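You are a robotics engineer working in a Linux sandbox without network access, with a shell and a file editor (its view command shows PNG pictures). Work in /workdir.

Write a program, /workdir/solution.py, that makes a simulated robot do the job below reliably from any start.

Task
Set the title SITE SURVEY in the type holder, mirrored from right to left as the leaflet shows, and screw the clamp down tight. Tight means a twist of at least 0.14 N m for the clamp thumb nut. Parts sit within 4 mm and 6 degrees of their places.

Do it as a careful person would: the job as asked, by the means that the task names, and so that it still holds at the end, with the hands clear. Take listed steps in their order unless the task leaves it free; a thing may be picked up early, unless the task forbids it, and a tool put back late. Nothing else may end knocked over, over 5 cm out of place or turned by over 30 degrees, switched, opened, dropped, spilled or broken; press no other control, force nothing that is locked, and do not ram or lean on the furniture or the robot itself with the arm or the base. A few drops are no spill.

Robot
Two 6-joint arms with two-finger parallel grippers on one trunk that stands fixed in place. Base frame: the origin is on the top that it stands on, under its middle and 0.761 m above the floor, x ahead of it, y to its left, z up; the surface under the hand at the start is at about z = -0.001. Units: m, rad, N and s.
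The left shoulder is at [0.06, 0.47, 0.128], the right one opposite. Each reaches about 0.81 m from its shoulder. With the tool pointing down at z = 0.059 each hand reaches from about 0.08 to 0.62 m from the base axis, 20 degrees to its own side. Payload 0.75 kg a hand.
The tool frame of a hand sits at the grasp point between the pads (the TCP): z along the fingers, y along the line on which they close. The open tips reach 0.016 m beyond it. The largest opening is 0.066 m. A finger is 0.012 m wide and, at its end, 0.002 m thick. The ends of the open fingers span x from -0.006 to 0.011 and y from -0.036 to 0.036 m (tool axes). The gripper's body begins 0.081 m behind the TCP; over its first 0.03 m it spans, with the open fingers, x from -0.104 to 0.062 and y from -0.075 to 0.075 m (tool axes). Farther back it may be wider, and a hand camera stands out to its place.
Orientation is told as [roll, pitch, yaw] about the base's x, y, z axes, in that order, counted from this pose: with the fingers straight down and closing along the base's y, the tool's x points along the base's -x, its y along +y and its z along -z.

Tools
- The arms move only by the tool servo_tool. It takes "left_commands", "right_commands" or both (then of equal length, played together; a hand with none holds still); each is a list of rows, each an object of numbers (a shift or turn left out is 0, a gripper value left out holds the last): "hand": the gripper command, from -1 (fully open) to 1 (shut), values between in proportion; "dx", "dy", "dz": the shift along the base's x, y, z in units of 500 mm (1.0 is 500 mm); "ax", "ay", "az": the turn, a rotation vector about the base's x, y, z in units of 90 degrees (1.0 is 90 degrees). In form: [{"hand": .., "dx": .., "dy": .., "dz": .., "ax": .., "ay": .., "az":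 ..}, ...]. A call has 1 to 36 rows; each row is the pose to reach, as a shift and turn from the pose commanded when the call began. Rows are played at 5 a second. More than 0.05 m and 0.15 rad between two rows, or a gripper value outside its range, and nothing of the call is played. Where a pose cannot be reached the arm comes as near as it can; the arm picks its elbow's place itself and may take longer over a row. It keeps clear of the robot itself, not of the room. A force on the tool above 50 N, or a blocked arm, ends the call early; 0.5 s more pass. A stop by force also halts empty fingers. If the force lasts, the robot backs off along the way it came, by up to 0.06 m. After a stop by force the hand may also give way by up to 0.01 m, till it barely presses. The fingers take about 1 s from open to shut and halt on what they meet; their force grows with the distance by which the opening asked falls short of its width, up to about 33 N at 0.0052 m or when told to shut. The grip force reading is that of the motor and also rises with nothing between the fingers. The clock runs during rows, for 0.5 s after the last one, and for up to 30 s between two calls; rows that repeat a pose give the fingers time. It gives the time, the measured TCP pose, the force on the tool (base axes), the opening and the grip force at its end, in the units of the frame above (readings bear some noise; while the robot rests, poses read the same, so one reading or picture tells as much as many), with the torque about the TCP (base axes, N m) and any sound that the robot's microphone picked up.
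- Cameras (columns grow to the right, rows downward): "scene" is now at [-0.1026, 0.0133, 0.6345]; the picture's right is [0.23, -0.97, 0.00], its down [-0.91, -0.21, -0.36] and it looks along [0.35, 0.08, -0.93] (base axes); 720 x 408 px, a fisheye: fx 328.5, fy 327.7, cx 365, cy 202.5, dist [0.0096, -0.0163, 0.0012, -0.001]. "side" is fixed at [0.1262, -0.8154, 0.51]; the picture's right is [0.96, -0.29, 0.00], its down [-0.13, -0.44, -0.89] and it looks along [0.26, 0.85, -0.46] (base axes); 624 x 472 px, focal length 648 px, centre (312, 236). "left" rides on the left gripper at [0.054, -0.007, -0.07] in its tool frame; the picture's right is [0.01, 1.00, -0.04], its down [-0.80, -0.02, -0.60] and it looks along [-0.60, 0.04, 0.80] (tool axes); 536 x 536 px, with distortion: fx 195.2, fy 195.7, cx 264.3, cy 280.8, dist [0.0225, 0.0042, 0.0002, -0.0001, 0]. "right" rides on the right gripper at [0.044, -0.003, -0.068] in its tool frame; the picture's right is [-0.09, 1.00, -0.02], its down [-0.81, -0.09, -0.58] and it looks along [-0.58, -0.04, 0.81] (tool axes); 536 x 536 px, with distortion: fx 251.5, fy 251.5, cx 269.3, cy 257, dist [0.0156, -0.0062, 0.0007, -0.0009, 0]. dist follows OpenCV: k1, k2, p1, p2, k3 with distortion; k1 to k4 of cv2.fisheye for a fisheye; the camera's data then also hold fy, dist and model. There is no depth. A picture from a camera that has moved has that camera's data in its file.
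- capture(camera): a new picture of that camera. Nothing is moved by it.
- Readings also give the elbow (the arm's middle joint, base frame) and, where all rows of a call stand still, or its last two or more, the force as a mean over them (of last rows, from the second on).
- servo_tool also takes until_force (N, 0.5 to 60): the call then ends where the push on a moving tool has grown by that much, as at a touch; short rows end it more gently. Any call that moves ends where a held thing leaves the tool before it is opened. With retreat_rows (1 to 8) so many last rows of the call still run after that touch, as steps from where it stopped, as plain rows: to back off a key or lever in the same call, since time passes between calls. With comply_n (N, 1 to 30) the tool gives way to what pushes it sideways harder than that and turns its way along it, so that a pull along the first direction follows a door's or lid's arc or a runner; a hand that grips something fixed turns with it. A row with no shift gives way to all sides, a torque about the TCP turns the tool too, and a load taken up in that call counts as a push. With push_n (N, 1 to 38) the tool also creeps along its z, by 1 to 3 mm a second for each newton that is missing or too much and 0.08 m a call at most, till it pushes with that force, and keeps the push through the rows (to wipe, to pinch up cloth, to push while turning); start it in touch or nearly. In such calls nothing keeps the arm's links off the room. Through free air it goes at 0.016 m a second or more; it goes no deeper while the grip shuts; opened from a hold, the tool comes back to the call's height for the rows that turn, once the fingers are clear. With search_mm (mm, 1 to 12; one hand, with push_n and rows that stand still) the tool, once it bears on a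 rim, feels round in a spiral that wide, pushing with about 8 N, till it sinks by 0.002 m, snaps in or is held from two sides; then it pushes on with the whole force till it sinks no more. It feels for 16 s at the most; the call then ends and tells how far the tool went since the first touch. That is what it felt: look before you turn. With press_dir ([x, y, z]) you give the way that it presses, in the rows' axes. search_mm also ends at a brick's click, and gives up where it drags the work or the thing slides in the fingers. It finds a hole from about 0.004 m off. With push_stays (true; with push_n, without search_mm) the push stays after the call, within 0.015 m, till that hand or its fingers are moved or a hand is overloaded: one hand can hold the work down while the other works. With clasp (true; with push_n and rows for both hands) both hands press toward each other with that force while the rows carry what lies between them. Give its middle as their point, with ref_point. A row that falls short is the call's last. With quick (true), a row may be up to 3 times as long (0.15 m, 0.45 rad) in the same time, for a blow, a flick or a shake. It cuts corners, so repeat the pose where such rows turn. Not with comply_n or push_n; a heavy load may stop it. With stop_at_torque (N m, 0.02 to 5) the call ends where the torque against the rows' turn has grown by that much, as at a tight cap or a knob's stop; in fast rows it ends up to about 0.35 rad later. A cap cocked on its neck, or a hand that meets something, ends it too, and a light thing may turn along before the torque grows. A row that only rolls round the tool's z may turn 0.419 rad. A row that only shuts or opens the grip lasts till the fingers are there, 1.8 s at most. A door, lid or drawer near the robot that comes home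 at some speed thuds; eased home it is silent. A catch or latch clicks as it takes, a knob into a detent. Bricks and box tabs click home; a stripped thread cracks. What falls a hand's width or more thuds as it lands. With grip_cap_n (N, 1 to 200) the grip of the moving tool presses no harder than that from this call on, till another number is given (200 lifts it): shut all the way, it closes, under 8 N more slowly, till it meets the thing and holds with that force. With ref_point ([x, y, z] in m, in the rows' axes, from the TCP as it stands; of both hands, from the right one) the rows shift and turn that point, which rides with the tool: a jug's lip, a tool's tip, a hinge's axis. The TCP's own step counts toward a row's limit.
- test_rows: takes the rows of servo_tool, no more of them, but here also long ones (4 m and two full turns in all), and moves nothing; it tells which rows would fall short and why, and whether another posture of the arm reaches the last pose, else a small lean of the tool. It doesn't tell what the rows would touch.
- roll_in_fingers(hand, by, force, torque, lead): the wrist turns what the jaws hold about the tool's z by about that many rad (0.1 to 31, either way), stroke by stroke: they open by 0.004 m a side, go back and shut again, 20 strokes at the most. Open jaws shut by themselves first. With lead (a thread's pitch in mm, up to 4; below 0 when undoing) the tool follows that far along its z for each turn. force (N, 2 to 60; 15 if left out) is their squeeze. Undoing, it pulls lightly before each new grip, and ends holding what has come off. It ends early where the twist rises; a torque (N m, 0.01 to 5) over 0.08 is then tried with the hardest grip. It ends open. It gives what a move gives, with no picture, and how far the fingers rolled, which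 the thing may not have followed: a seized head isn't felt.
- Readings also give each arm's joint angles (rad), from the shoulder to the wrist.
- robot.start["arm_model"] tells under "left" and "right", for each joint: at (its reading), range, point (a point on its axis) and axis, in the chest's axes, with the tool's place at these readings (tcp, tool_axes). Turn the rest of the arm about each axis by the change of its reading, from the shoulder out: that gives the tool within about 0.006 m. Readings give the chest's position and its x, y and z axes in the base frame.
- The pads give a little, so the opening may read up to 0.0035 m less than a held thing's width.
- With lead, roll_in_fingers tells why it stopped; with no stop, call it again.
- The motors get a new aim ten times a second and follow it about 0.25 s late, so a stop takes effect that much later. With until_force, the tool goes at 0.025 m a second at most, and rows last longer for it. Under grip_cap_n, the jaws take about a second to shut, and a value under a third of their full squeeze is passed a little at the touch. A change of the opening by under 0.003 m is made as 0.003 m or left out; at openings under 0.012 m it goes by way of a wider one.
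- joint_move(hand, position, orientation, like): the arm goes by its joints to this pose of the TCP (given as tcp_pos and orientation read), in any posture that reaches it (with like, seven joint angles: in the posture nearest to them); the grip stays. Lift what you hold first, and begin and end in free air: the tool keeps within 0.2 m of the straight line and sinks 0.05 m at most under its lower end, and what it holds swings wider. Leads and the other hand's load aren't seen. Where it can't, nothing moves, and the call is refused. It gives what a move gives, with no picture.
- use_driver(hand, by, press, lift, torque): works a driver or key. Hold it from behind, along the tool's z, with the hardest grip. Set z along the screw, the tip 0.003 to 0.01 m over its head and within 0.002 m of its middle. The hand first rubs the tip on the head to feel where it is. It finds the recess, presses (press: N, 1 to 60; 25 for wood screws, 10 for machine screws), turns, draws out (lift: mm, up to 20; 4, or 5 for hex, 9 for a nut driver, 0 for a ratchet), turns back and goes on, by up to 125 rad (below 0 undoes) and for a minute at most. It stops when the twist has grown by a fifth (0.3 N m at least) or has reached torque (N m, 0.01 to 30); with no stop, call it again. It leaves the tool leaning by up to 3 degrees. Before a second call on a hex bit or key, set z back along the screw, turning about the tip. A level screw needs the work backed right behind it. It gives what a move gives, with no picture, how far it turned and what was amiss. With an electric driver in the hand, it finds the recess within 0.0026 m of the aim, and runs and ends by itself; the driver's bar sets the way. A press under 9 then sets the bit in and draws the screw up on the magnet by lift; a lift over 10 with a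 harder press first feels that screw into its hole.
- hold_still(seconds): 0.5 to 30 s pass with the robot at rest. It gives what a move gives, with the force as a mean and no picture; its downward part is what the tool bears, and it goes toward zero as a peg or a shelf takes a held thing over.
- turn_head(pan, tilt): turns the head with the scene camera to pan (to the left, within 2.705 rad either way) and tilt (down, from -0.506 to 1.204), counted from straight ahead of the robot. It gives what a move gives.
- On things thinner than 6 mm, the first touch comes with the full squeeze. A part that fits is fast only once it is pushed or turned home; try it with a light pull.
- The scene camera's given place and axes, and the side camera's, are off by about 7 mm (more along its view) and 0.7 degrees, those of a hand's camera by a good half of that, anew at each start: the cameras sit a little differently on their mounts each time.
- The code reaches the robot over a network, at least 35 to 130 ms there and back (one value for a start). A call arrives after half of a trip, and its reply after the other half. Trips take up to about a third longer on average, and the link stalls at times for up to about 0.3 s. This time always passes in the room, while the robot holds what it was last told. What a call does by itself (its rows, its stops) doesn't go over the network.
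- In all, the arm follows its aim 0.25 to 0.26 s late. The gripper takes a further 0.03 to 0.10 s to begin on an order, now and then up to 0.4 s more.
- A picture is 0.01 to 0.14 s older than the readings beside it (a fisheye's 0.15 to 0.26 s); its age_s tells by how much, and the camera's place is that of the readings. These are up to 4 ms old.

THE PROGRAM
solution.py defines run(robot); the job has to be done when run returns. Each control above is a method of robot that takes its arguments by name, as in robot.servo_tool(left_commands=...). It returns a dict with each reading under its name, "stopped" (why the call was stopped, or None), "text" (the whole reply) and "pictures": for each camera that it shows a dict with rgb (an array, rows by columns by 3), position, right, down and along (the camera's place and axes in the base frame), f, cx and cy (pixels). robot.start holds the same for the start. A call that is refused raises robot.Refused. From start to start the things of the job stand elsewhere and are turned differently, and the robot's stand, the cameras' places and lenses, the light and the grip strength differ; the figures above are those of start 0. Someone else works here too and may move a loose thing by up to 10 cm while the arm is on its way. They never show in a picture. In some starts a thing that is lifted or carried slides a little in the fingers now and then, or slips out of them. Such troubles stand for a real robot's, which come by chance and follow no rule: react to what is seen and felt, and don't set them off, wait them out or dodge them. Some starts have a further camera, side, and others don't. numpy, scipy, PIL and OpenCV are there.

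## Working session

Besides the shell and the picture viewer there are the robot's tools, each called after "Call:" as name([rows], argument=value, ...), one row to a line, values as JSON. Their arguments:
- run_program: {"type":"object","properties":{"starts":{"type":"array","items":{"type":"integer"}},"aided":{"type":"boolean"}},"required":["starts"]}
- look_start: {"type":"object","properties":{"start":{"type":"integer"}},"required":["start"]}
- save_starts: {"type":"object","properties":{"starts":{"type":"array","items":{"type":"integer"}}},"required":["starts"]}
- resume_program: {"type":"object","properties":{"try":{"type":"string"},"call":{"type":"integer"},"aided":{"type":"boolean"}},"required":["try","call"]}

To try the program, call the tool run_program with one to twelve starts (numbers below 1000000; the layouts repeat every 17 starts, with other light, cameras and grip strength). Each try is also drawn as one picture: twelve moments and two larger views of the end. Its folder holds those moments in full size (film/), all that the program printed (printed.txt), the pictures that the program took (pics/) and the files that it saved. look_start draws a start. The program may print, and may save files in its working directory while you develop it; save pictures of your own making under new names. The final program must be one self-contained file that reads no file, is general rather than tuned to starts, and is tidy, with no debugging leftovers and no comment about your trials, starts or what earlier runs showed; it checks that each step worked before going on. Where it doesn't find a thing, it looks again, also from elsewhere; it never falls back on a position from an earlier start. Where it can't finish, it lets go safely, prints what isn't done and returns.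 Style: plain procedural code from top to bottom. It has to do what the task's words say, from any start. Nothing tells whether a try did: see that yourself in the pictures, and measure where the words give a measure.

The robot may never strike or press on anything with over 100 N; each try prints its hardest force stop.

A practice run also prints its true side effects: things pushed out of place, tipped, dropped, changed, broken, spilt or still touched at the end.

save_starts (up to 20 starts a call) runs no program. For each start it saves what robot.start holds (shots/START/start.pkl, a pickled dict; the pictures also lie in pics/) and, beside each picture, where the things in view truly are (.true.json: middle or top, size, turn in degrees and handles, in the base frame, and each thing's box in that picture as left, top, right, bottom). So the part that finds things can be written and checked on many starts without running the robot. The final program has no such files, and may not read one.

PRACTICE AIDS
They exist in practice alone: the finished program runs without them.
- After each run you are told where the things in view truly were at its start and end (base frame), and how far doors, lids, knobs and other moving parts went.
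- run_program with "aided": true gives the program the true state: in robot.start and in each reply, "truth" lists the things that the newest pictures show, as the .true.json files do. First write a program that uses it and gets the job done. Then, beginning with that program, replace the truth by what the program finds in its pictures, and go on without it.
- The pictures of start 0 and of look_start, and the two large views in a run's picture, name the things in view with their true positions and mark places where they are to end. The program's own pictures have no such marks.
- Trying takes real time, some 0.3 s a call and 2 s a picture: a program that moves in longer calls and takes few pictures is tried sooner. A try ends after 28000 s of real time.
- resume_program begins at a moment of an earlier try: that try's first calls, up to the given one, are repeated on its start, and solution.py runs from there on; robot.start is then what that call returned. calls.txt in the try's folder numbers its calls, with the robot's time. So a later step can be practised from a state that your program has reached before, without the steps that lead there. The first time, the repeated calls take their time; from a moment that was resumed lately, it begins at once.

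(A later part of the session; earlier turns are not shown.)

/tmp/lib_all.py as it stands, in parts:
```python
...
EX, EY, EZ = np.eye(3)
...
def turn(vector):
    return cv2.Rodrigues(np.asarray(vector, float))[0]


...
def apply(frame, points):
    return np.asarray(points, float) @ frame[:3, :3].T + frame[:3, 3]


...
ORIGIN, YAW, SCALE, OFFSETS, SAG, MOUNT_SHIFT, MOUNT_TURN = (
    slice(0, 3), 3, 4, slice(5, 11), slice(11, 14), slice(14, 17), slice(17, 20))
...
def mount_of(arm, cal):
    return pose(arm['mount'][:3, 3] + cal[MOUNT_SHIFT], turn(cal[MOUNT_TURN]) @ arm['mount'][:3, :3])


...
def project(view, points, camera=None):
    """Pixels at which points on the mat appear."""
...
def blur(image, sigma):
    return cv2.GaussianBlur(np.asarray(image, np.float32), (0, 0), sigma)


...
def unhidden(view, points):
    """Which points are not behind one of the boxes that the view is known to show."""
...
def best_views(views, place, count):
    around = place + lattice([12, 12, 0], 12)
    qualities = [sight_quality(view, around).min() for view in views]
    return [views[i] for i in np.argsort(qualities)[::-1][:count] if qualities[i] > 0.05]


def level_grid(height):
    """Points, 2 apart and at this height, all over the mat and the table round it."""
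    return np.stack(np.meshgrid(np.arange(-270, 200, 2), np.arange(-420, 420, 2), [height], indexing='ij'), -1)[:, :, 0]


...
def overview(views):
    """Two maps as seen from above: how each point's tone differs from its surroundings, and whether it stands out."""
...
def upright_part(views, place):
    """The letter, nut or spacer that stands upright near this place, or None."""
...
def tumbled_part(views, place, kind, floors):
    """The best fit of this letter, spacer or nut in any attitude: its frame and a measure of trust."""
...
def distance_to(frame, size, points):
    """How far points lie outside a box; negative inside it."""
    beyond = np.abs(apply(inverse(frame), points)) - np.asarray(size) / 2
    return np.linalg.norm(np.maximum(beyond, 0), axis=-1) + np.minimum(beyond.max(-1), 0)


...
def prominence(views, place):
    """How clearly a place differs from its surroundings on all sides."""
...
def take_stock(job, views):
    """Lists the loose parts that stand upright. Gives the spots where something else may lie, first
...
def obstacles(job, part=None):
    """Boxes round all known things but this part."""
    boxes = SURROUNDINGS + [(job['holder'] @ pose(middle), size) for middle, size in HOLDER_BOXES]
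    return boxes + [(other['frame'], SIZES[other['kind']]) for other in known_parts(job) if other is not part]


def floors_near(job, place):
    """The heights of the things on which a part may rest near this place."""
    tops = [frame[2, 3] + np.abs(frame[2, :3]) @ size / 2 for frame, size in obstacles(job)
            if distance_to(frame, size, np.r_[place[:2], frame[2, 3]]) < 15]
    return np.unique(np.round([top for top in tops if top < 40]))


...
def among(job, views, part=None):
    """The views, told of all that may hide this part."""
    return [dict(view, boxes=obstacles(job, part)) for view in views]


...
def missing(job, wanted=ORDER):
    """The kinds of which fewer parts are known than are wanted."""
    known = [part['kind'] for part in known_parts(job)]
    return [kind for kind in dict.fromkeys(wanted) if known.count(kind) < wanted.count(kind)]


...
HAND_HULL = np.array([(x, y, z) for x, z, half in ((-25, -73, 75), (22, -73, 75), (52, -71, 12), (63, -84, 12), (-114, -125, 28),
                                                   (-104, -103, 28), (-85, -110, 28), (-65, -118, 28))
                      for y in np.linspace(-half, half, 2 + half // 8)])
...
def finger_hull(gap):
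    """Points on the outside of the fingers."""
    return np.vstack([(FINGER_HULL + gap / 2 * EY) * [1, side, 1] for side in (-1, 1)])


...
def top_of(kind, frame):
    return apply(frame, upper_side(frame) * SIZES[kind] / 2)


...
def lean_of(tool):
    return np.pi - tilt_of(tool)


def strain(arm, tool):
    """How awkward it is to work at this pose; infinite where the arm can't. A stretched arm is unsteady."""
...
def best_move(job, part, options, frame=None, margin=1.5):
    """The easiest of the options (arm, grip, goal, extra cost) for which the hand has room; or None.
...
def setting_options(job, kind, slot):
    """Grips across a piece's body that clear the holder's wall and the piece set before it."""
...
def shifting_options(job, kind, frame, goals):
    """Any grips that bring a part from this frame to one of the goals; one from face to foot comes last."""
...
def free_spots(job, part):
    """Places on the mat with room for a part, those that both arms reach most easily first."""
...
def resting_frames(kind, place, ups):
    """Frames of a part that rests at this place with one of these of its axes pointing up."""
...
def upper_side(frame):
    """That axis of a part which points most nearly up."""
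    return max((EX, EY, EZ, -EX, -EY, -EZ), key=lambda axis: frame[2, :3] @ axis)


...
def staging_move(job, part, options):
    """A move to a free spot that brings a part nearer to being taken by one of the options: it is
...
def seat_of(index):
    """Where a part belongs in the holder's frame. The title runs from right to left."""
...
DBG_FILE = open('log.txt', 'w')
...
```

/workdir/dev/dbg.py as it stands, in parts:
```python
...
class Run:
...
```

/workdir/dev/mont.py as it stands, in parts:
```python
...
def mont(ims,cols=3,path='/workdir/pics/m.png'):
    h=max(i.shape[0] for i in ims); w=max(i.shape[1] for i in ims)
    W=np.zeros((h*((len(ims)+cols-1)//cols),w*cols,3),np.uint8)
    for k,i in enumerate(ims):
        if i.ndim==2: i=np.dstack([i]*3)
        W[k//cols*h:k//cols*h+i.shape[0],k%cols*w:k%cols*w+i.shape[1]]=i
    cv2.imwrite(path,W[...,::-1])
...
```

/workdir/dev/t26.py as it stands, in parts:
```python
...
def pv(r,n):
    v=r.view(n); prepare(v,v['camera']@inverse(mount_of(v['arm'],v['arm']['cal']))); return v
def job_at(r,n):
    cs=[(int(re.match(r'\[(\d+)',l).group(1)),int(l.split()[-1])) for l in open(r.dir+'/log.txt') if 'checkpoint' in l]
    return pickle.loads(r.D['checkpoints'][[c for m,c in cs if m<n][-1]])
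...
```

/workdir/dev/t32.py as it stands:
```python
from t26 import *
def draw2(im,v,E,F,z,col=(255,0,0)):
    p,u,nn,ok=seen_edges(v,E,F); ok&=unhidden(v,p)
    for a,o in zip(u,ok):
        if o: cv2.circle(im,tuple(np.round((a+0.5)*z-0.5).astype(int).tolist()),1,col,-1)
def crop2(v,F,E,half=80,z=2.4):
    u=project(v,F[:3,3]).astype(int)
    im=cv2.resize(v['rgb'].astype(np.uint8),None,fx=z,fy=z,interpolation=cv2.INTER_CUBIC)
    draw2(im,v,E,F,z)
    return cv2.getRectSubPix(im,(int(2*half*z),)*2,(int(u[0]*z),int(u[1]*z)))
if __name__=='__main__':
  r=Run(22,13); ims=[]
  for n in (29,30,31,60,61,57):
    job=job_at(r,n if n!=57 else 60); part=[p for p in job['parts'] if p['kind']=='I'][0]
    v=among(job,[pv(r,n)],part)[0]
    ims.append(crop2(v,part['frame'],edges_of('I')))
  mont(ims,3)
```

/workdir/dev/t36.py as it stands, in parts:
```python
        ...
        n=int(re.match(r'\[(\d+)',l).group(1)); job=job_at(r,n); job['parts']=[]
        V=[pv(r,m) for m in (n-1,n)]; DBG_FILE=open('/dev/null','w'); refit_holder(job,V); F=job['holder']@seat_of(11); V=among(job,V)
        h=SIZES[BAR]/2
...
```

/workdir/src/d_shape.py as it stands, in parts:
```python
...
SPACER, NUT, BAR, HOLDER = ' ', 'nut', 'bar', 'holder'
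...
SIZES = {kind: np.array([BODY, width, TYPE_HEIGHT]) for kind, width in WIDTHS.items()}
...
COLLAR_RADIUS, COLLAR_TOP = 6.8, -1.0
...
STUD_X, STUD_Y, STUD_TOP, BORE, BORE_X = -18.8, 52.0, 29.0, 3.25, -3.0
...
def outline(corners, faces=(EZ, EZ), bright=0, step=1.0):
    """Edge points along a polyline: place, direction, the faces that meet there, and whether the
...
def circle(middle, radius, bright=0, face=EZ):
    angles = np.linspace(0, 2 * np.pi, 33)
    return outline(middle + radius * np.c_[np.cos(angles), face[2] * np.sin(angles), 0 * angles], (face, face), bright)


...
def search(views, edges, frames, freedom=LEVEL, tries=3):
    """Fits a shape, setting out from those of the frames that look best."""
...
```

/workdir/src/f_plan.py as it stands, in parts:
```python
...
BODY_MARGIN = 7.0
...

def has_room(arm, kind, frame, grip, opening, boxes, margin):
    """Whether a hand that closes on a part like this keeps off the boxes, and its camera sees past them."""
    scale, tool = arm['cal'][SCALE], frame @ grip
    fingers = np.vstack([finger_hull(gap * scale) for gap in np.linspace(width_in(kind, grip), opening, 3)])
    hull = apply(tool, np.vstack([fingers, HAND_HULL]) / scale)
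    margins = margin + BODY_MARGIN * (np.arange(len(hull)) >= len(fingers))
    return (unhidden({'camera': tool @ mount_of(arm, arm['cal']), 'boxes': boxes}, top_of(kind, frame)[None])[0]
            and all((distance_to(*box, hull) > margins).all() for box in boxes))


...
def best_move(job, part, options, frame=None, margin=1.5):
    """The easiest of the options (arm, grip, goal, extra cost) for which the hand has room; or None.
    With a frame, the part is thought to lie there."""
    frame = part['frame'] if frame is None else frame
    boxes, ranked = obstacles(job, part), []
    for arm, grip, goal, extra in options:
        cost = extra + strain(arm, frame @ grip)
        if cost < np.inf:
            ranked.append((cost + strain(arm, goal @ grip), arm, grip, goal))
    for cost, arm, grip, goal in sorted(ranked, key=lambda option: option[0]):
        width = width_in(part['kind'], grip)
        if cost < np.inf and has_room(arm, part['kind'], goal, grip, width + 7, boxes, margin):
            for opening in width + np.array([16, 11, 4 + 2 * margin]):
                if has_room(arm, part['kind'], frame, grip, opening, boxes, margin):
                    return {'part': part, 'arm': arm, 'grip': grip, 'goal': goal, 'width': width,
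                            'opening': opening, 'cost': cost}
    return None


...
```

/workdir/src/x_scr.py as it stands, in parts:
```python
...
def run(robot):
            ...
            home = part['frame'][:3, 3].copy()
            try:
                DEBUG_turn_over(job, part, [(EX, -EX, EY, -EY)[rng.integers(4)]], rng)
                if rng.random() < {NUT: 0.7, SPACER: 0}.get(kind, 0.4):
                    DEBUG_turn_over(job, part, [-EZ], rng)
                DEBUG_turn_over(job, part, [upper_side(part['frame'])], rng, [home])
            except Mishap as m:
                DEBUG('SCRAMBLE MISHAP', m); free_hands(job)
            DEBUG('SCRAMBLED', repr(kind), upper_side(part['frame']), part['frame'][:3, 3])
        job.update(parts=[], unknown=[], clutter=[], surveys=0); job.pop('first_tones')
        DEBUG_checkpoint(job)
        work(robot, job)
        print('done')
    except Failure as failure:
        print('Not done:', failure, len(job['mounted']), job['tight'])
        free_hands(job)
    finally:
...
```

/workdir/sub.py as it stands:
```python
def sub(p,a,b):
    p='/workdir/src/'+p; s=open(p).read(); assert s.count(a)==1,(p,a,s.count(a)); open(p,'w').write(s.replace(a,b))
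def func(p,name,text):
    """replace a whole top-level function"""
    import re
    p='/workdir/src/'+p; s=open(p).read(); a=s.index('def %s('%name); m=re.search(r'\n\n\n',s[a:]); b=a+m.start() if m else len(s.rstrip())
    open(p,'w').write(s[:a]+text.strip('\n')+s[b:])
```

```bash
cd /workdir && W=170 ./lg 34 15 "MOVE 'E'\|MOVE 'V'\|SET 'V'" | head -8; cd dev; cat > t59.py <<'E'
from t32 import *
r=Run(34,15)
ns=[int(re.match(r'\[(\d+)',l).group(1)) for l in open(r.dir+'/log.txt') if "SET 'V'" in l]
job=job_at(r,ns[0]+1); c=len(job['mounted']); print(c)
part=[p for p in job['parts'] if p['kind']=='E'][0]
opts=setting_options(job,'E',job['holder']@seat_of(c))
boxes=obstacles(job,part)
for arm,grip,goal,extra in opts:
    scale=arm['cal'][SCALE]; tool=goal@grip
    fingers=np.vstack([finger_hull(gap*scale) for gap in np.linspace(21,28,3)])
    f=apply(tool,fingers/scale); h=apply(tool,HAND_HULL/scale)
    df=[distance_to(*b,f).min() for b in boxes]; dh=[distance_to(*b,h).min() for b in boxes]
    print(arm['name'],round(np.degrees(lean_of(tool))),round(strain(arm,tool),2),np.argmin(df),round(min(df),1),np.argmin(dh),round(min(dh),1),unhidden({'camera': tool @ mount_of(arm, arm['cal']), 'boxes': boxes}, top_of('E', goal)[None]))
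E
python3 t59.py | head -40
```

```text
[260 1188] MOVE 'E' left cost 0.824 lean [16 16.] j3 [0.87 1.28] opening 37.0 [-153.13 -25.12 11.6] to [10.76 -36.1 21.]
[531 2653] MOVE 'V' left cost 0.365 lean [8 8.] j3 [2.26 1.47] opening 37.0 [-193.09 172.34 5.6] to [10.89 38.48 21.]
[538 2683] SET 'V' 0.822 [-0.1 0.3 0.1 0.1 0 -0.] 0.934 TRUE v [1.2 -0.4 0.2] yaw 0 tilt 0
[538 2683] MOVE 'E' right cost 0.346 lean [0 0.] j3 [1.66 1.82] opening 37.0 [28.47 -247.6 11.6] to [-140 -120 11.6]
[544 2713] MOVE 'E' right cost 0.332 lean [0 0.] j3 [1.81 1.82] opening 37.0 [-139.87 -117.95 11.6] to [-140 -120 11.6]
[550 2728] MOVE 'E' right cost 0.331 lean [0 0.] j3 [1.82 1.82] opening 37.0 [-139.94 -119.67 11.6] to [-140 -120 11.6]
[556 2744] MOVE 'E' right cost 0.331 lean [0 0.] j3 [1.82 1.82] opening 37.0 [-139.85 -119.49 11.6] to [-140 -120 11.6]
[562 2760] MOVE 'E' right cost 0.331 lean [0 0.] j3 [1.82 1.82] opening 37.0 [-139.46 -119.86 11.6] to [-140 -120 11.6]
9
left 16 0.34 26 1.0 8 81.3 [ True]
left 12 0.3 26 0.6 11 83.8 [ True]
left 8 0.26 26 0.5 26 82.8 [ True]
left 4 0.23 26 0.4 26 81.1 [ True]
left 0 0.22 26 0.3 25 78.9 [ True]
left 4 0.26 26 0.3 25 77.0 [ True]
left 8 0.31 26 0.3 24 74.7 [ True]
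left 12 0.38 26 0.3 24 71.9 [ True]
left 16 0.46 26 0.3 24 68.7 [ True]
left 16 0.34 26 1.3 26 83.0 [ True]
left 12 0.29 26 0.9 26 82.1 [ True]
left 8 0.25 26 0.6 26 81.3 [ True]
left 4 0.23 26 0.5 26 80.3 [ True]
left 0 0.21 26 0.3 24 76.9 [ True]
left 4 0.25 26 0.3 24 73.6 [ True]
left 8 0.3 26 0.3 23 69.9 [ True]
left 12 0.37 26 0.3 23 65.8 [ True]
left 16 0.44 26 0.3 23 61.4 [ True]
right 16 inf 26 1.1 11 81.3 [ True]
right 12 inf 26 0.6 8 83.8 [ True]
right 8 inf 26 0.5 26 82.8 [ True]
right 4 inf 26 0.4 26 81.1 [ True]
right 0 inf 26 0.3 25 78.9 [ True]
right 4 inf 26 0.3 25 77.0 [ True]
right 8 inf 26 0.3 24 74.6 [ True]
right 12 inf 26 0.3 24 71.9 [ True]
right 16 0.81 26 0.3 24 68.7 [ True]
right 16 inf 26 1.3 26 83.0 [ True]
right 12 inf 26 0.9 26 82.1 [ True]
right 8 inf 26 0.6 26 81.3 [ True]
right 4 inf 26 0.5 26 80.3 [ True]
right 0 inf 26 0.3 24 76.9 [ True]
right 4 inf 26 0.3 24 73.6 [ True]
right 8 inf 26 0.3 23 69.9 [ True]
right 12 inf 26 0.3 23 65.8 [ True]
right 16 inf 26 0.3 23 61.4 [ True]
```

```bash
cd /workdir && python3 - <<'E'
from sub import *
func('f_plan.py','has_room','''
def has_room(arm, kind, frame, grip, gaps, boxes, margin):
    """Whether a hand round a part keeps off the boxes at each of these gaps, and its camera sees past them."""
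    scale, tool = arm['cal'][SCALE], frame @ grip
    fingers = np.vstack([finger_hull(gap * scale) for gap in gaps])
    hull = apply(tool, np.vstack([fingers, HAND_HULL]) / scale)
    margins = margin + BODY_MARGIN * (np.arange(len(hull)) >= len(fingers))
    return (unhidden({'camera': tool @ mount_of(arm, arm['cal']), 'boxes': boxes}, top_of(kind, frame)[None])[0]
            and all((distance_to(*box, hull) > margins).all() for box in boxes))
''')
sub('f_plan.py',"goal, grip, width + 7, boxes","goal, grip, [width + 7], boxes")
sub('f_plan.py',"frame, grip, opening, boxes, margin):\n                    return","frame, grip, np.linspace(width, opening, 3), boxes, margin):\n                    return")
E
cd dev; cat show.py; python3 show.py 34 1:100:78,-298,11 1:101:78,-298,11 1:102:78,-298,11 1:103:78,-298,11 1:104:78,-298,11 9:111:-66,-41,11 9:112:-66,-41,11 9:113:-66,-41,11 9:114:-66,-41,11 9:115:-66,-41,11 0:118:59,-340,10 0:119:59,-340,10 0:120:59,-340,10 0:121:59,-340,10 0:122:59,-340,10
```

```text
from t32 import *
# usage: show.py RUN  start:n:x,y,z ...
run=int(sys.argv[1]); ims=[]; R={}
for a in sys.argv[2:]:
    s,n,p=a.split(':')[:3]; h=int((a.split(':')+[70])[3]); r=R.setdefault(s,None) or Run(run,s); R[s]=r
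    v=r.view(int(n)); u=project(v,np.array(eval(p),float))
    im=cv2.resize(cv2.getRectSubPix(v['rgb'].astype(np.uint8),(2*h,2*h),(float(u[0]),float(u[1]))),(320,320),interpolation=cv2.INTER_CUBIC)
    cv2.putText(im,s+':'+n,(5,20),0,0.6,(255,0,0),2); ims.append(im)
mont(ims,4)
```

View /workdir/pics/m.png

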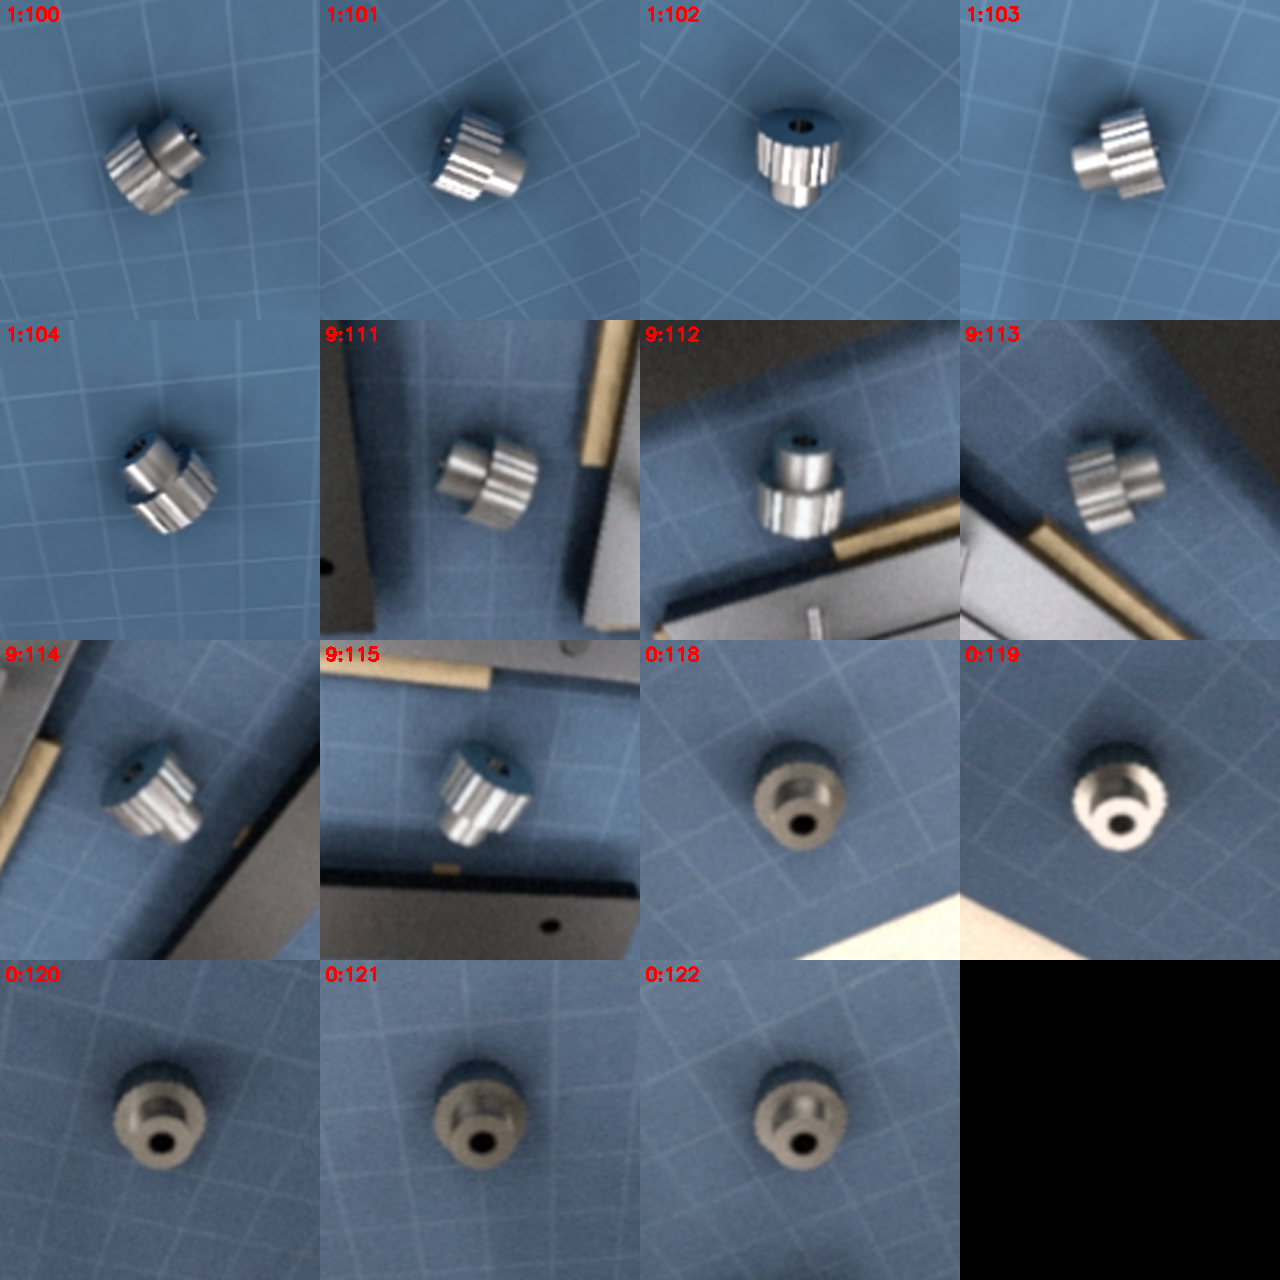

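```bash
cd /workdir && python3 - <<'E'
from sub import *
func('d_shape.py','tumbled_nut_edges','''
def tumbled_nut_edges():
    """The bore of a nut and the rims of its head and collar, as far as they show from the side."""
    radius, top = SIZES[NUT][0] / 2 - 0.3, SIZES[NUT][2] / 2
    rims = [((radius, 0, top), (EX, EX + EZ)), ((radius, 0, COLLAR_TOP), (EX, EX - EZ)),
            ((COLLAR_RADIUS, 0, -top), (-EZ, EX - 0.5 * EZ))]
    edges = [circle(top * face, BORE, -1, face) for face in (EZ, -EZ)]
    for (point, faces), angle in itertools.product(rims, np.radians(np.arange(0, 360, 7.5))):
        about = turn(angle * EZ).T
        edges.append(outline([point - EY / 2, point + EY / 2] @ about, faces @ about))
    return np.vstack(edges)
''')
E
cd dev; cat > t60.py <<'E'
from t32 import *
import multiprocessing as mp, ast
def scr(r):
    out=[]
    for l in open(r.dir+'/log.txt'):
        if 'SCRAMBLED' in l:
            kind=re.search(r"'(.*?)'",l).group(1); vs=re.findall(r'\[([-\d. e]+)\]',l)
            out.append((kind,np.array(vs[1].split(),float),np.array(vs[2].split(),float)))
    return out
def inspects(r):
    out=[]
    for l in open(r.dir+'/log.txt'):
        if '] inspect' in l:
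            vs=re.findall(r'\[([-\d. e]+)\]',l); out.append((int(vs[0].split()[0]),np.array(vs[1].split(),float)))
    return out
def one(a):
    global DBG_FILE
    s,n,place,label=a; r=Run(34,s); job=job_at(r,n); job['parts']=[]
    import dbg; dbg.DBG_FILE=open('/dev/null','w')
    V=among(job,[pv(r,m) for m in range(n-4,n+1)])
    res=[]
    for kind in (NUT,SPACER):
        F,t=tumbled_part(V,place,kind,floors_near(job,place)); res.append('%s %.2f %s up %s'%(kind,t,F[:3,3].round(0),upper_side(F)+0))
    u=upright_part(V,place)
    return '%d %d %s %s | %s | upright %r'%(s,n,place[:2],label,' | '.join(res),u and u['kind'])
if __name__=='__main__':
    jobs=[]
    for s in (0,1,4,9,10,15):
        r=Run(34,s); S=scr(r); done=[]
        for n,p in inspects(r):
            lab=[(k,up+0) for k,up,q in S if np.linalg.norm(p[:2]-q[:2])<16]
            if lab and lab[0][0] in (NUT,SPACER) and sum(np.linalg.norm(p-q)<15 for q in done)<2:
                done.append(p); jobs.append((s,n,p,lab[0]))
    with mp.Pool(4) as P:
        for x in P.imap(one,jobs): print(re.sub(' +',' ',x.replace('array','').replace('. ',' ')))
E
nproc; time python3 t60.py; for s in 0 1 4 9 10 15; do W=250 ../lg 34 $s 'strays' | sed -n 2p; done
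```

```text
2
0 122 [ 58 -338.] ('nut', ([ 0., 0., -1.])) | nut 0.79 [ 59 -340 10.] up [ 0 0 -1.] | 0.42 [ 58 -341 5.] up [ 0 -1 0.] | upright None
0 426 [-154 186.] (' ', ([0., 1., 0.])) | nut 0.44 [-153 187 4.] up [-1 0 0.] | 0.85 [-153 187 5.] up [ 0 -1 0.] | upright None
1 104 [ 76 -298.] ('nut', ([-1., 0., 0.])) | nut 0.79 [ 79 -298 10.] up [-1 0 0.] | 0.49 [ 78 -297 11.] up [0 0 1.] | upright None
1 109 [112 158.] (' ', ([-1., 0., 0.])) | nut 0.40 [116 151 11.] up [-1 0 0.] | 0.83 [120 148 10.] up [1 0 0.] | upright None
1 399 [118 148.] (' ', ([-1., 0., 0.])) | nut 0.42 [122 144 11.] up [-1 0 0.] | 0.83 [120 148 10.] up [1 0 0.] | upright None
4 300 [-80 120.] ('nut', ([1., 0., 0.])) | nut 0.35 [-79 119 11.] up [-1 0 0.] | 0.00 [-80 119 11.] up [0 0 1.] | upright None
4 421 [ 76 196.] (' ', ([0., 1., 0.])) | nut 0.45 [ 80 195 3.] up [-1 0 0.] | 0.81 [ 79 195 5.] up [ 0 -1 0.] | upright None
4 492 [-80 118.] ('nut', ([1., 0., 0.])) | nut 0.36 [-76 116 13.] up [-1 0 0.] | 0.00 [-81 117 11.] up [ 0 0 -1.] | upright None
4 507 [ 76 194.] (' ', ([0., 1., 0.])) | nut 0.37 [ 78 196 4.] up [-1 0 0.] | 0.81 [ 79 195 5.] up [ 0 -1 0.] | upright None
9 115 [-64 -42.] ('nut', ([1., 0., 0.])) | nut 0.73 [-66 -41 10.] up [-1 0 0.] | 0.46 [-66 -43 9.] up [0 0 1.] | upright None
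9 612 [-114 296.] (' ', ([0., 1., 0.])) | nut 0.47 [-112 296 4.] up [-1 0 0.] | 0.84 [-112 296 5.] up [0 1 0.] | upright None
10 119 [-78 -88.] ('nut', ([1., 0., 0.])) | nut 0.73 [-78 -88 10.] up [-1 0 0.] | 0.46 [-78 -90 11.] up [0 0 1.] | upright None
15 128 [-102 240.] ('nut', ([ 0., 0., -1.])) | nut 0.82 [-101 240 10.] up [ 0 0 -1.] | 0.45 [-100 240 6.] up [ 0 -1 0.] | upright None
15 478 [-108 156.] (' ', ([1., 0., 0.])) | nut 0.41 [-109 152 11.] up [-1 0 0.] | 0.82 [-108 157 10.] up [-1 0 0.] | upright None
[97 360] strays 49 1.02+0.00(-28,220) 0.54+0.00(-174,-158) 0.52+0.00(88,-186) 0.41+0.00(38,-168) 0.38+0.00(58,-338) 0.36+0.00(92,-214) missing [' ', 'Y', 'nut']
[89 310] strays 57 0.95+0.00(-154,208) 0.92+0.00(-8,354) 0.73+0.00(76,-298) 0.50+0.00(112,158) 0.41+0.00(112,-166) 0.41+0.00(-38,-26) missing ['I', 'Y', 'nut']
[95 371] strays 50 1.19+0.00(-202,-90) 1.04+0.00(32,128) 0.53+0.00(-196,58) 0.44+0.00(-8,172) 0.38+0.00(-38,24) 0.36+0.00(-6,354) missing ['I', 'E', ' ', 'U', 'nut']
[100 336] strays 57 0.86+0.00(80,-246) 0.83+0.00(-166,-72) 0.48+0.00(-64,-42) 0.48+0.00(-258,-388) 0.44+0.00(76,322) 0.43+0.00(112,268) missing ['E', ' ', 'V', 'nut']
[104 387] strays 57 0.87+0.00(62,138) 0.79+0.00(92,-118) 0.53+0.00(-166,376) 0.45+0.00(-78,-88) 0.45+0.00(-112,154) 0.42+0.00(108,-280) missing ['E', ' ', 'V', 'nut']
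[108 435] strays 57 0.92+0.00(-130,278) 0.79+0.00(98,312) 0.52+0.00(94,-166) 0.44+0.00(-102,240) 0.42+0.00(-76,346) 0.35+0.00(16,-238) missing ['T', ' ', 'Y', 'nut']
real	0m56.514s
user	1m47.175s
sys	0m3.109s
```

```bash
cd /workdir/dev; cat > t61.py <<'E'
from t60 import *
ims=[]
for s,n in ((0,97),(1,89),(4,95),(9,100),(10,104),(15,108)):
    r=Run(34,s); V=[pv(r,m) for m in range(n-19,n+1)]
    k,up,q=[x for x in scr(r) if x[0]==' '][0]
    tones,so=overview(V); G=level_grid(12); i=np.unravel_index(np.linalg.norm(G[...,:2]-q[:2],axis=2).argmin(),so.shape)
    B=best_views(V,q,3)
    print(s,up,'bump %.2f prom %.2f'%(blur(so,2.5)[i[0]-4:i[0]+5,i[1]-4:i[1]+5].max(),prominence(V,np.r_[q[:2],12])),len(B))
    F,t=tumbled_part(B,q,' ',[0.])
    for v in B[:2]:
        u=project(v,q); ims.append(cv2.resize(cv2.getRectSubPix(v['rgb'].astype(np.uint8),(110,110),(float(u[0]),float(u[1]))),(320,320),interpolation=cv2.INTER_CUBIC))
mont(ims,4)
E
python3 t61.py
```

```text
0 [0. 1. 0.] bump 0.96 prom 0.31 3
[0 0] tumbled ' ' 0.915 [-152.7  187.1    4.4   -2.2 -126.  -128.4]
1 [-1. -0. -0.] bump 0.92 prom 0.23 3
[0 0] tumbled ' ' 0.816 [ 119.5  148.4   10.1 -114.6  -23.9 -113.7]
4 [0. 1. 0.] bump 0.96 prom 0.33 3
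[0 0] tumbled ' ' 0.833 [  78.8  195.     5.6  -10.7  125.  -124.9]
9 [0. 1. 0.] bump 0.96 prom 0.25 3
[0 0] tumbled ' ' 0.897 [-112.1  296.4    5.   -89.1   16.7  -14.4]
10 [-1. -0. -0.] bump 0.93 prom 0.22 3
[0 0] tumbled ' ' 0.783 [-132.6  325.8    9.8   75.    66.3  -76.2]
15 [1. 0. 0.] bump 0.94 prom 0.32 3
[0 0] tumbled ' ' 0.796 [-107.7  156.6   10.1 -104.5   38.3  105.2]
```

View /workdir/pics/m.png

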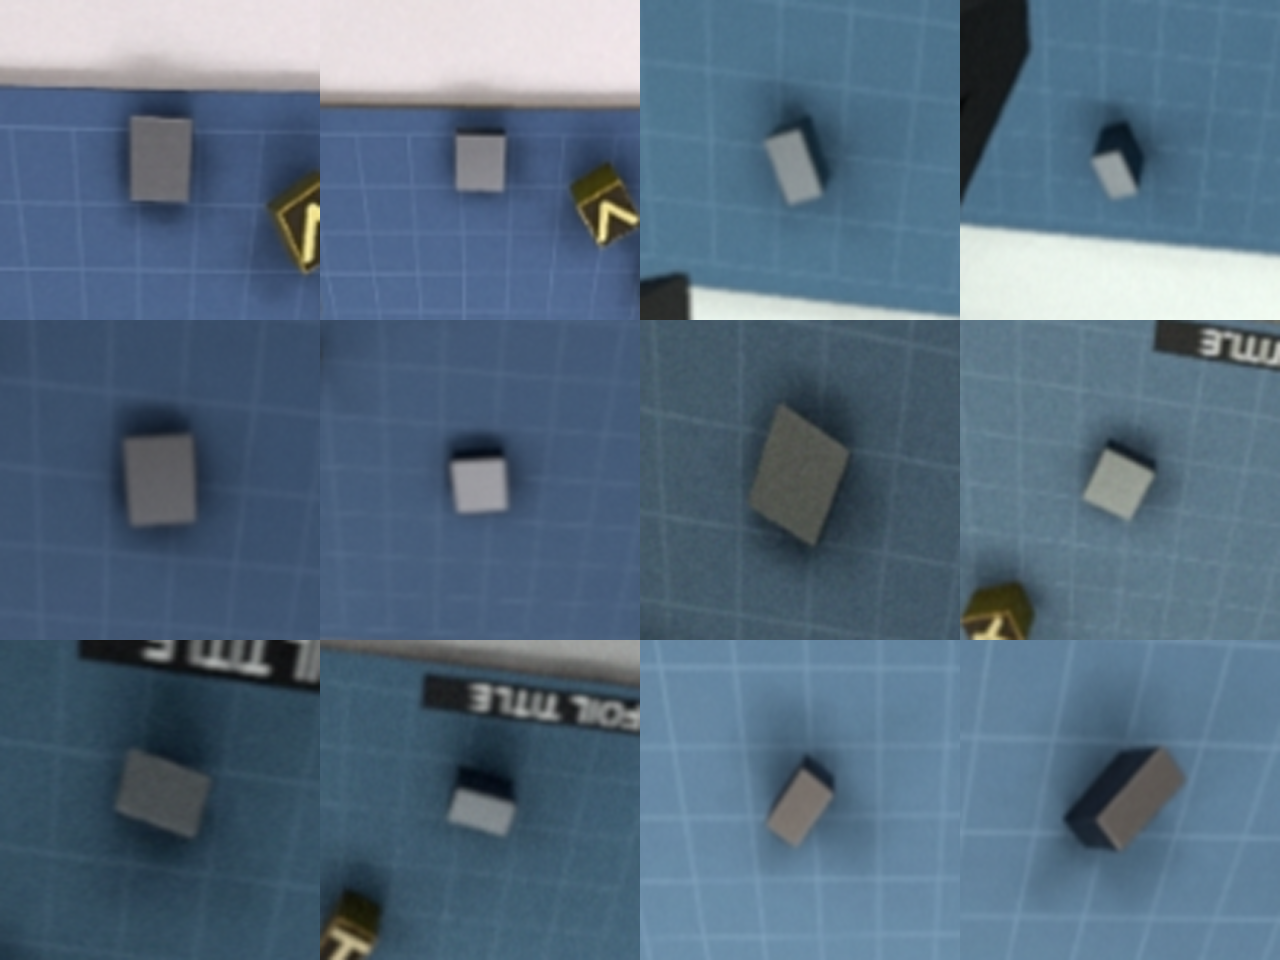

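```bash
cd /workdir/dev; cat > t62.py <<'E'
from t60 import *
import dbg
def one(a):
    s,n=a; dbg.DBG_FILE=open('/dev/null','w')
    r=Run(34,s); V=[pv(r,m) for m in range(n-19,n+1)]; job=job_at(r,n); job['parts']=[]; job.pop('first_tones',None)
    strays=take_stock(job,V); S=scr(r); out=[]; t0=time.time()
    for i,p in enumerate(strays):
        B=among(job,best_views(V,p,3))
        lab=[k for k,up,q in S if np.linalg.norm(p[:2]-q[:2])<16]
        for kind in missing(job):
            if B: out.append((kind,tumbled_part(B,p,kind,floors_near(job,p))[1],prominence(V,p),p,lab,len(B)))
    txt='== %d (%d s)\n'%(s,time.time()-t0)
    for kind in missing(job):
        L=sorted([o for o in out if o[0]==kind],key=lambda o:-o[1])
        txt+=' %r: '%kind+' '.join('%s%.2f/%.2f(%d,%d)%s'%('#%d '%i if i>4 else '',o[1],o[2],*o[3][:2],o[4] or '') for i,o in enumerate(L) if i<5 or kind in o[4])+'\n'
    return txt
with mp.Pool(2) as P:
    for x in P.imap(one,((0,97),(1,89),(4,95),(9,100),(10,104),(15,108))): print(x,end='',flush=True)
E
timeout 3000 python3 t62.py
```

```text
== 0 (247 s)
 ' ': 0.92/0.32(-154,186)[' '] 0.71/0.21(22,90) 0.65/0.06(198,296) 0.64/0.15(20,-90) 0.54/0.38(58,-338)['nut']
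 'Y': 0.97/1.02(-28,220)['Y'] 0.88/0.32(-154,186)[' '] 0.76/0.34(58,234) 0.62/0.11(-124,-90) 0.61/0.36(92,-214)
 'nut': 0.93/0.32(-116,264) 0.79/0.38(58,-338)['nut'] 0.77/0.21(22,90) 0.77/0.25(98,-18) 0.64/0.06(198,296)
== 1 (309 s)
 'I': 1.10/0.26(-46,-288) 0.82/0.07(-24,90) 0.80/0.12(-164,368) 0.75/0.15(-46,-262) 0.75/0.92(-8,354)['I']
 'Y': 0.91/0.16(2,170) 0.90/0.22(-22,166) 0.90/0.32(-20,148) 0.78/0.95(-154,208)['Y'] 0.77/0.27(-90,-72)
 'nut': 0.85/0.12(-164,368) 0.76/0.26(102,-18) 0.59/0.18(-30,-152) 0.57/0.50(112,158)[' '] 0.57/0.15(-46,-262) #9 0.55/0.73(76,-298)['nut']
Still running in the background as job /tmp/bash_jobs.1000/28cfde7e49db (pid 9417).
```

```bash
sleep 240; cat /tmp/bash_jobs.1000/28cfde7e49db/stdout | tail -n +9; cat /tmp/bash_jobs.1000/28cfde7e49db/rc; ps aux | grep t62 | head
```

```text
 'nut': 0.85/0.12(-164,368) 0.76/0.26(102,-18) 0.59/0.18(-30,-152) 0.57/0.50(112,158)[' '] 0.57/0.15(-46,-262) #9 0.55/0.73(76,-298)['nut']
== 4 (461 s)
 'I': 0.86/1.04(32,128)['I'] 0.79/0.36(78,-166) 0.76/0.16(32,-50) 0.76/0.36(-6,354) 0.76/0.21(-84,-196)
 'E': 0.86/0.53(-196,58) 0.86/0.16(-32,-368) 0.80/0.27(92,-182) 0.77/0.29(-88,-214) 0.76/0.36(78,-166)
 ' ': 0.80/0.32(76,196)[' '] 0.67/0.26(-164,340) 0.67/0.24(20,90) 0.59/0.22(-166,378) 0.58/0.44(-8,172)
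 'U': 0.74/0.36(-6,354) 0.74/0.36(78,-166) 0.74/0.32(76,196)[' '] 0.70/0.27(92,-182) 0.61/0.15(-152,106) #5 0.59/1.19(-202,-90)['U']
 'nut': 0.85/0.16(32,-50) 0.63/0.26(-164,340) 0.61/0.22(-166,378) 0.60/0.24(20,90) 0.58/0.12(62,-20)
== 9 (354 s)
 'E': 0.91/0.31(-2,164) 0.90/0.23(18,148) 0.77/0.86(80,-246)['E'] 0.77/0.19(-82,-152) 0.77/0.25(-114,296)[' ']
 ' ': 0.90/0.06(22,-4) 0.90/0.25(-114,296)[' '] 0.70/0.48(-258,-388) 0.69/0.18(8,100) 0.65/0.14(34,-64)
 'V': 0.89/0.33(-64,248) 0.87/0.21(-34,256) 0.86/0.25(-114,296)[' '] 0.83/0.83(-166,-72)['V'] 0.71/0.18(-152,172)
 'nut': 0.83/0.14(34,66) 0.75/0.22(-182,364) 0.71/0.48(-64,-42)['nut'] 0.71/0.19(-82,-152) 0.69/0.12(36,28)
== 10 (362 s)
 'E': 0.82/0.39(-118,-138) 0.82/0.27(36,-180) 0.79/0.79(92,-118)['E'] 0.79/0.26(-112,-112) 0.78/0.31(32,-200)
 ' ': 0.78/0.21(-134,326)[' '] 0.77/0.53(-166,376) 0.66/0.25(22,90) 0.66/0.22(-48,-288) 0.66/0.28(-84,146)
 'V': 0.78/0.87(62,138)['V'] 0.71/0.27(90,-182) 0.65/0.25(22,90) 0.65/0.53(-166,376) 0.62/0.79(92,-118)['E']
 'nut': 0.75/0.53(-166,376) 0.70/0.23(-164,324) 0.58/0.22(-64,-272) 0.57/0.12(168,-248) 0.56/0.25(22,90) #22 0.47/0.45(-78,-88)['nut']
== 15 (384 s)
 'T': 0.87/0.92(-130,278)['T'] 0.76/0.19(-54,362) 0.75/0.22(-90,-292) 0.74/0.20(-80,-212) 0.74/0.31(-152,-250)
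 ' ': 0.81/0.16(34,-36) 0.80/0.32(-108,156)[' '] 0.74/0.19(32,-72) 0.64/0.03(198,100) 0.64/0.15(22,92)
 'Y': 0.87/0.79(98,312)['Y'] 0.81/0.52(94,-166) 0.72/0.19(-54,362) 0.72/0.20(-80,-212) 0.70/0.42(-76,346)
 'nut': 0.86/0.13(36,30) 0.84/0.44(-102,240)['nut'] 0.76/0.16(34,-36) 0.63/0.14(32,72) 0.62/0.19(32,-72)
0
agent     9457  0.0  0.0   4320  2600 ?        S    11:00   0:00 grep t62
```

```bash
cd /workdir/dev; cat > t63.py <<'E'
from t60 import *
r=Run(34,1); job=job_at(r,140)
part=[p for p in job['parts'] if p['kind']=='I'][0]
opts=setting_options(job,'I',job['holder']@seat_of(1))
up=upper_side(part['frame']); print(up)
for place in free_spots(job,part)[:5]:
    allb=resting_frames('I',place,[EZ])
    better=[g for g in allb if best_move(job,part,opts,g)]
    n=[len(shifting_options(job,'I',g,better)) for g in resting_frames('I',place,[up])]
    fin=[sum(strain(a,g@gr)+strain(a,go_@gr)<np.inf for a,gr,go_,_ in shifting_options(job,'I',g,better)) for g in resting_frames('I',place,[up])]
    h=[bool(best_move(job,part,shifting_options(job,'I',g,better),g)) for g in resting_frames('I',place,[up])]
    print(place,len(better),n,list(map(int,fin)),h)
boxes=obstacles(job,part); place=free_spots(job,part)[0]; seen=set()
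for g in resting_frames('I',place,[up]):
  for arm,grip,goal,_ in shifting_options(job,'I',g,resting_frames('I',place,[EZ])):
    if strain(arm,g@grip)+strain(arm,goal@grip)<np.inf:
        row=[]
        for F,gaps in ((g,np.linspace(9,16,3)),(goal,[16])):
            scale=arm['cal'][SCALE]; tool=F@grip
            f=apply(tool,np.vstack([finger_hull(gap*scale) for gap in gaps])/scale); h=apply(tool,HAND_HULL/scale)
            df=[distance_to(*b,f).min() for b in boxes]; dh=[distance_to(*b,h).min() for b in boxes]
            row+=[round(np.degrees(lean_of(tool))),'camlow' if tool[2,0]<0 else 'camhigh',int(np.argmin(df)),round(float(min(df)),1),int(np.argmin(dh)),round(float(min(dh)))]
        if tuple(row) not in seen: seen.add(tuple(row)); print(arm['name'],*row)
E
python3 t63.py | head -40
```

```text
[-1. -0. -0.]
[-100 -130    0] 8 [96, 96, 96, 96, 96, 96, 96, 96] [12, 38, 46, 0, 8, 26, 26, 20] [True, True, True, False, True, True, True, True]
[ -90 -180    0] 8 [96, 96, 96, 96, 96, 96, 96, 96] [22, 52, 52, 0, 8, 30, 30, 30] [True, True, True, False, True, True, True, True]
[  80 -100    0] 8 [96, 96, 96, 96, 96, 96, 96, 96] [16, 0, 33, 0, 17, 14, 0, 10] [True, False, True, False, True, False, False, False]
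[  10 -150    0] 8 [96, 96, 96, 96, 96, 96, 96, 96] [20, 28, 42, 0, 14, 22, 0, 20] [True, True, True, False, True, True, False, True]
[-140 -220    0] 8 [96, 96, 96, 96, 96, 96, 96, 96] [42, 56, 56, 0, 0, 36, 36, 56] [True, True, True, False, False, True, True, True]
left 40 camhigh 0 8.5 14 21 50 camlow 18 1.9 1 38
left 40 camhigh 0 8.5 14 21 50 camlow 0 7.3 12 5
left 45 camhigh 0 8.3 14 6 45 camlow 18 2.8 17 43
left 45 camhigh 0 8.3 14 6 45 camlow 0 7.6 12 13
left 45 camhigh 0 8.3 14 6 45 camlow 0 7.6 14 27
left 45 camhigh 0 8.3 14 6 45 camlow 0 7.6 17 38
left 45 camlow 0 8.3 14 28 45 camhigh 18 2.8 1 26
left 45 camlow 0 8.3 14 28 45 camhigh 0 7.6 8 1
left 45 camlow 0 8.3 14 28 45 camhigh 0 7.6 14 6
left 45 camlow 0 8.3 14 28 45 camhigh 17 6.8 16 23
left 40 camlow 0 8.5 14 36 50 camhigh 18 -0.1 1 11
left 40 camlow 0 8.5 14 36 50 camhigh 0 7.3 7 -11
left 40 camhigh 0 8.5 16 35 50 camlow 18 1.9 1 38
left 40 camhigh 0 8.5 16 35 50 camlow 0 7.3 12 5
right 40 camhigh 0 8.5 16 35 50 camlow 21 1.9 0 32
right 40 camhigh 0 8.5 16 35 50 camlow 21 3.0 8 25
right 40 camhigh 0 8.5 16 35 50 camlow 17 6.3 0 32
left 45 camhigh 17 7.1 16 23 45 camlow 18 2.8 17 43
left 45 camhigh 17 7.1 16 23 45 camlow 0 7.6 12 13
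left 45 camhigh 17 7.1 16 23 45 camlow 0 7.6 14 27
left 45 camhigh 17 7.1 16 23 45 camlow 0 7.6 17 38
right 45 camhigh 17 7.1 16 23 45 camlow 21 5.8 0 41
right 45 camhigh 17 7.1 16 23 45 camlow 21 6.5 10 31
right 50 camhigh 17 4.3 1 12 40 camlow 18 4.3 17 45
right 50 camhigh 17 4.3 1 12 40 camlow 18 6.6 20 47
right 50 camhigh 17 4.3 1 12 40 camlow 0 8.0 21 47
right 50 camhigh 17 4.3 1 12 40 camlow 0 8.0 10 38
right 50 camhigh 17 4.3 1 12 40 camlow 0 8.0 17 40
right 50 camlow 17 6.5 0 33 40 camhigh 18 3.5 1 41
right 50 camlow 17 6.5 0 33 40 camhigh 18 6.0 20 29
right 50 camlow 17 6.5 0 33 40 camhigh 21 6.7 0 35
right 50 camlow 17 6.5 0 33 40 camhigh 0 8.0 24 16
right 50 camlow 17 6.5 0 33 40 camhigh 0 8.0 16 33
left 45 camlow 0 8.3 17 36 45 camhigh 18 2.8 1 26Exception ignored on flushing sys.stdout:
BrokenPipeError: [Errno 32] Broken pipe
```

```bash
cd /workdir/dev; cat > t63.py <<'E'
from t60 import *
r=Run(34,1); job=job_at(r,169)
part=[p for p in job['parts'] if p['kind']=='I'][0]
opts=setting_options(job,'I',job['holder']@seat_of(1))
up=upper_side(part['frame']); print(up, part['frame'])
for place in free_spots(job,part)[:2]:
    allb=resting_frames('I',place,[EZ])
    better=[g for g in allb if best_move(job,part,opts,g)]
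    o=shifting_options(job,'I',part['frame'],better)
    print(place,len(better),len(o),sum(strain(a,part['frame']@gr)+strain(a,go_@gr)<np.inf for a,gr,go_,_ in o), bool(best_move(job,part,o)))
    print([(round(np.degrees(np.arctan2(g[1,2],g[0,2]))),bool(best_move(job,part,shifting_options(job,'I',g,better),g))) for g in resting_frames('I',place,[up])])
m=staging_move(job,part,opts); print(m['goal'])
E
python3 t63.py | head -40
```

```text
[-1. -0. -0.] [[   0.     -1.     -0.01  -89.93]
 [   0.     -0.01    1.   -179.51]
 [  -1.      0.      0.     10.5 ]
 [   0.      0.      0.      1.  ]]
[-100 -130    0] 8 96 20 True
[(90, True), (135, True), (180, True), (-135, False), (-90, True), (-45, True), (0, True), (45, True)]
[ -90 -180    0] 8 96 22 True
[(90, True), (135, True), (180, True), (-135, False), (-90, True), (-45, True), (0, True), (45, True)]
[[   1.     0.     0.  -100. ]
 [   0.     1.     0.  -130. ]
 [   0.     0.     1.    11.6]
 [   0.     0.     0.     1. ]]
```

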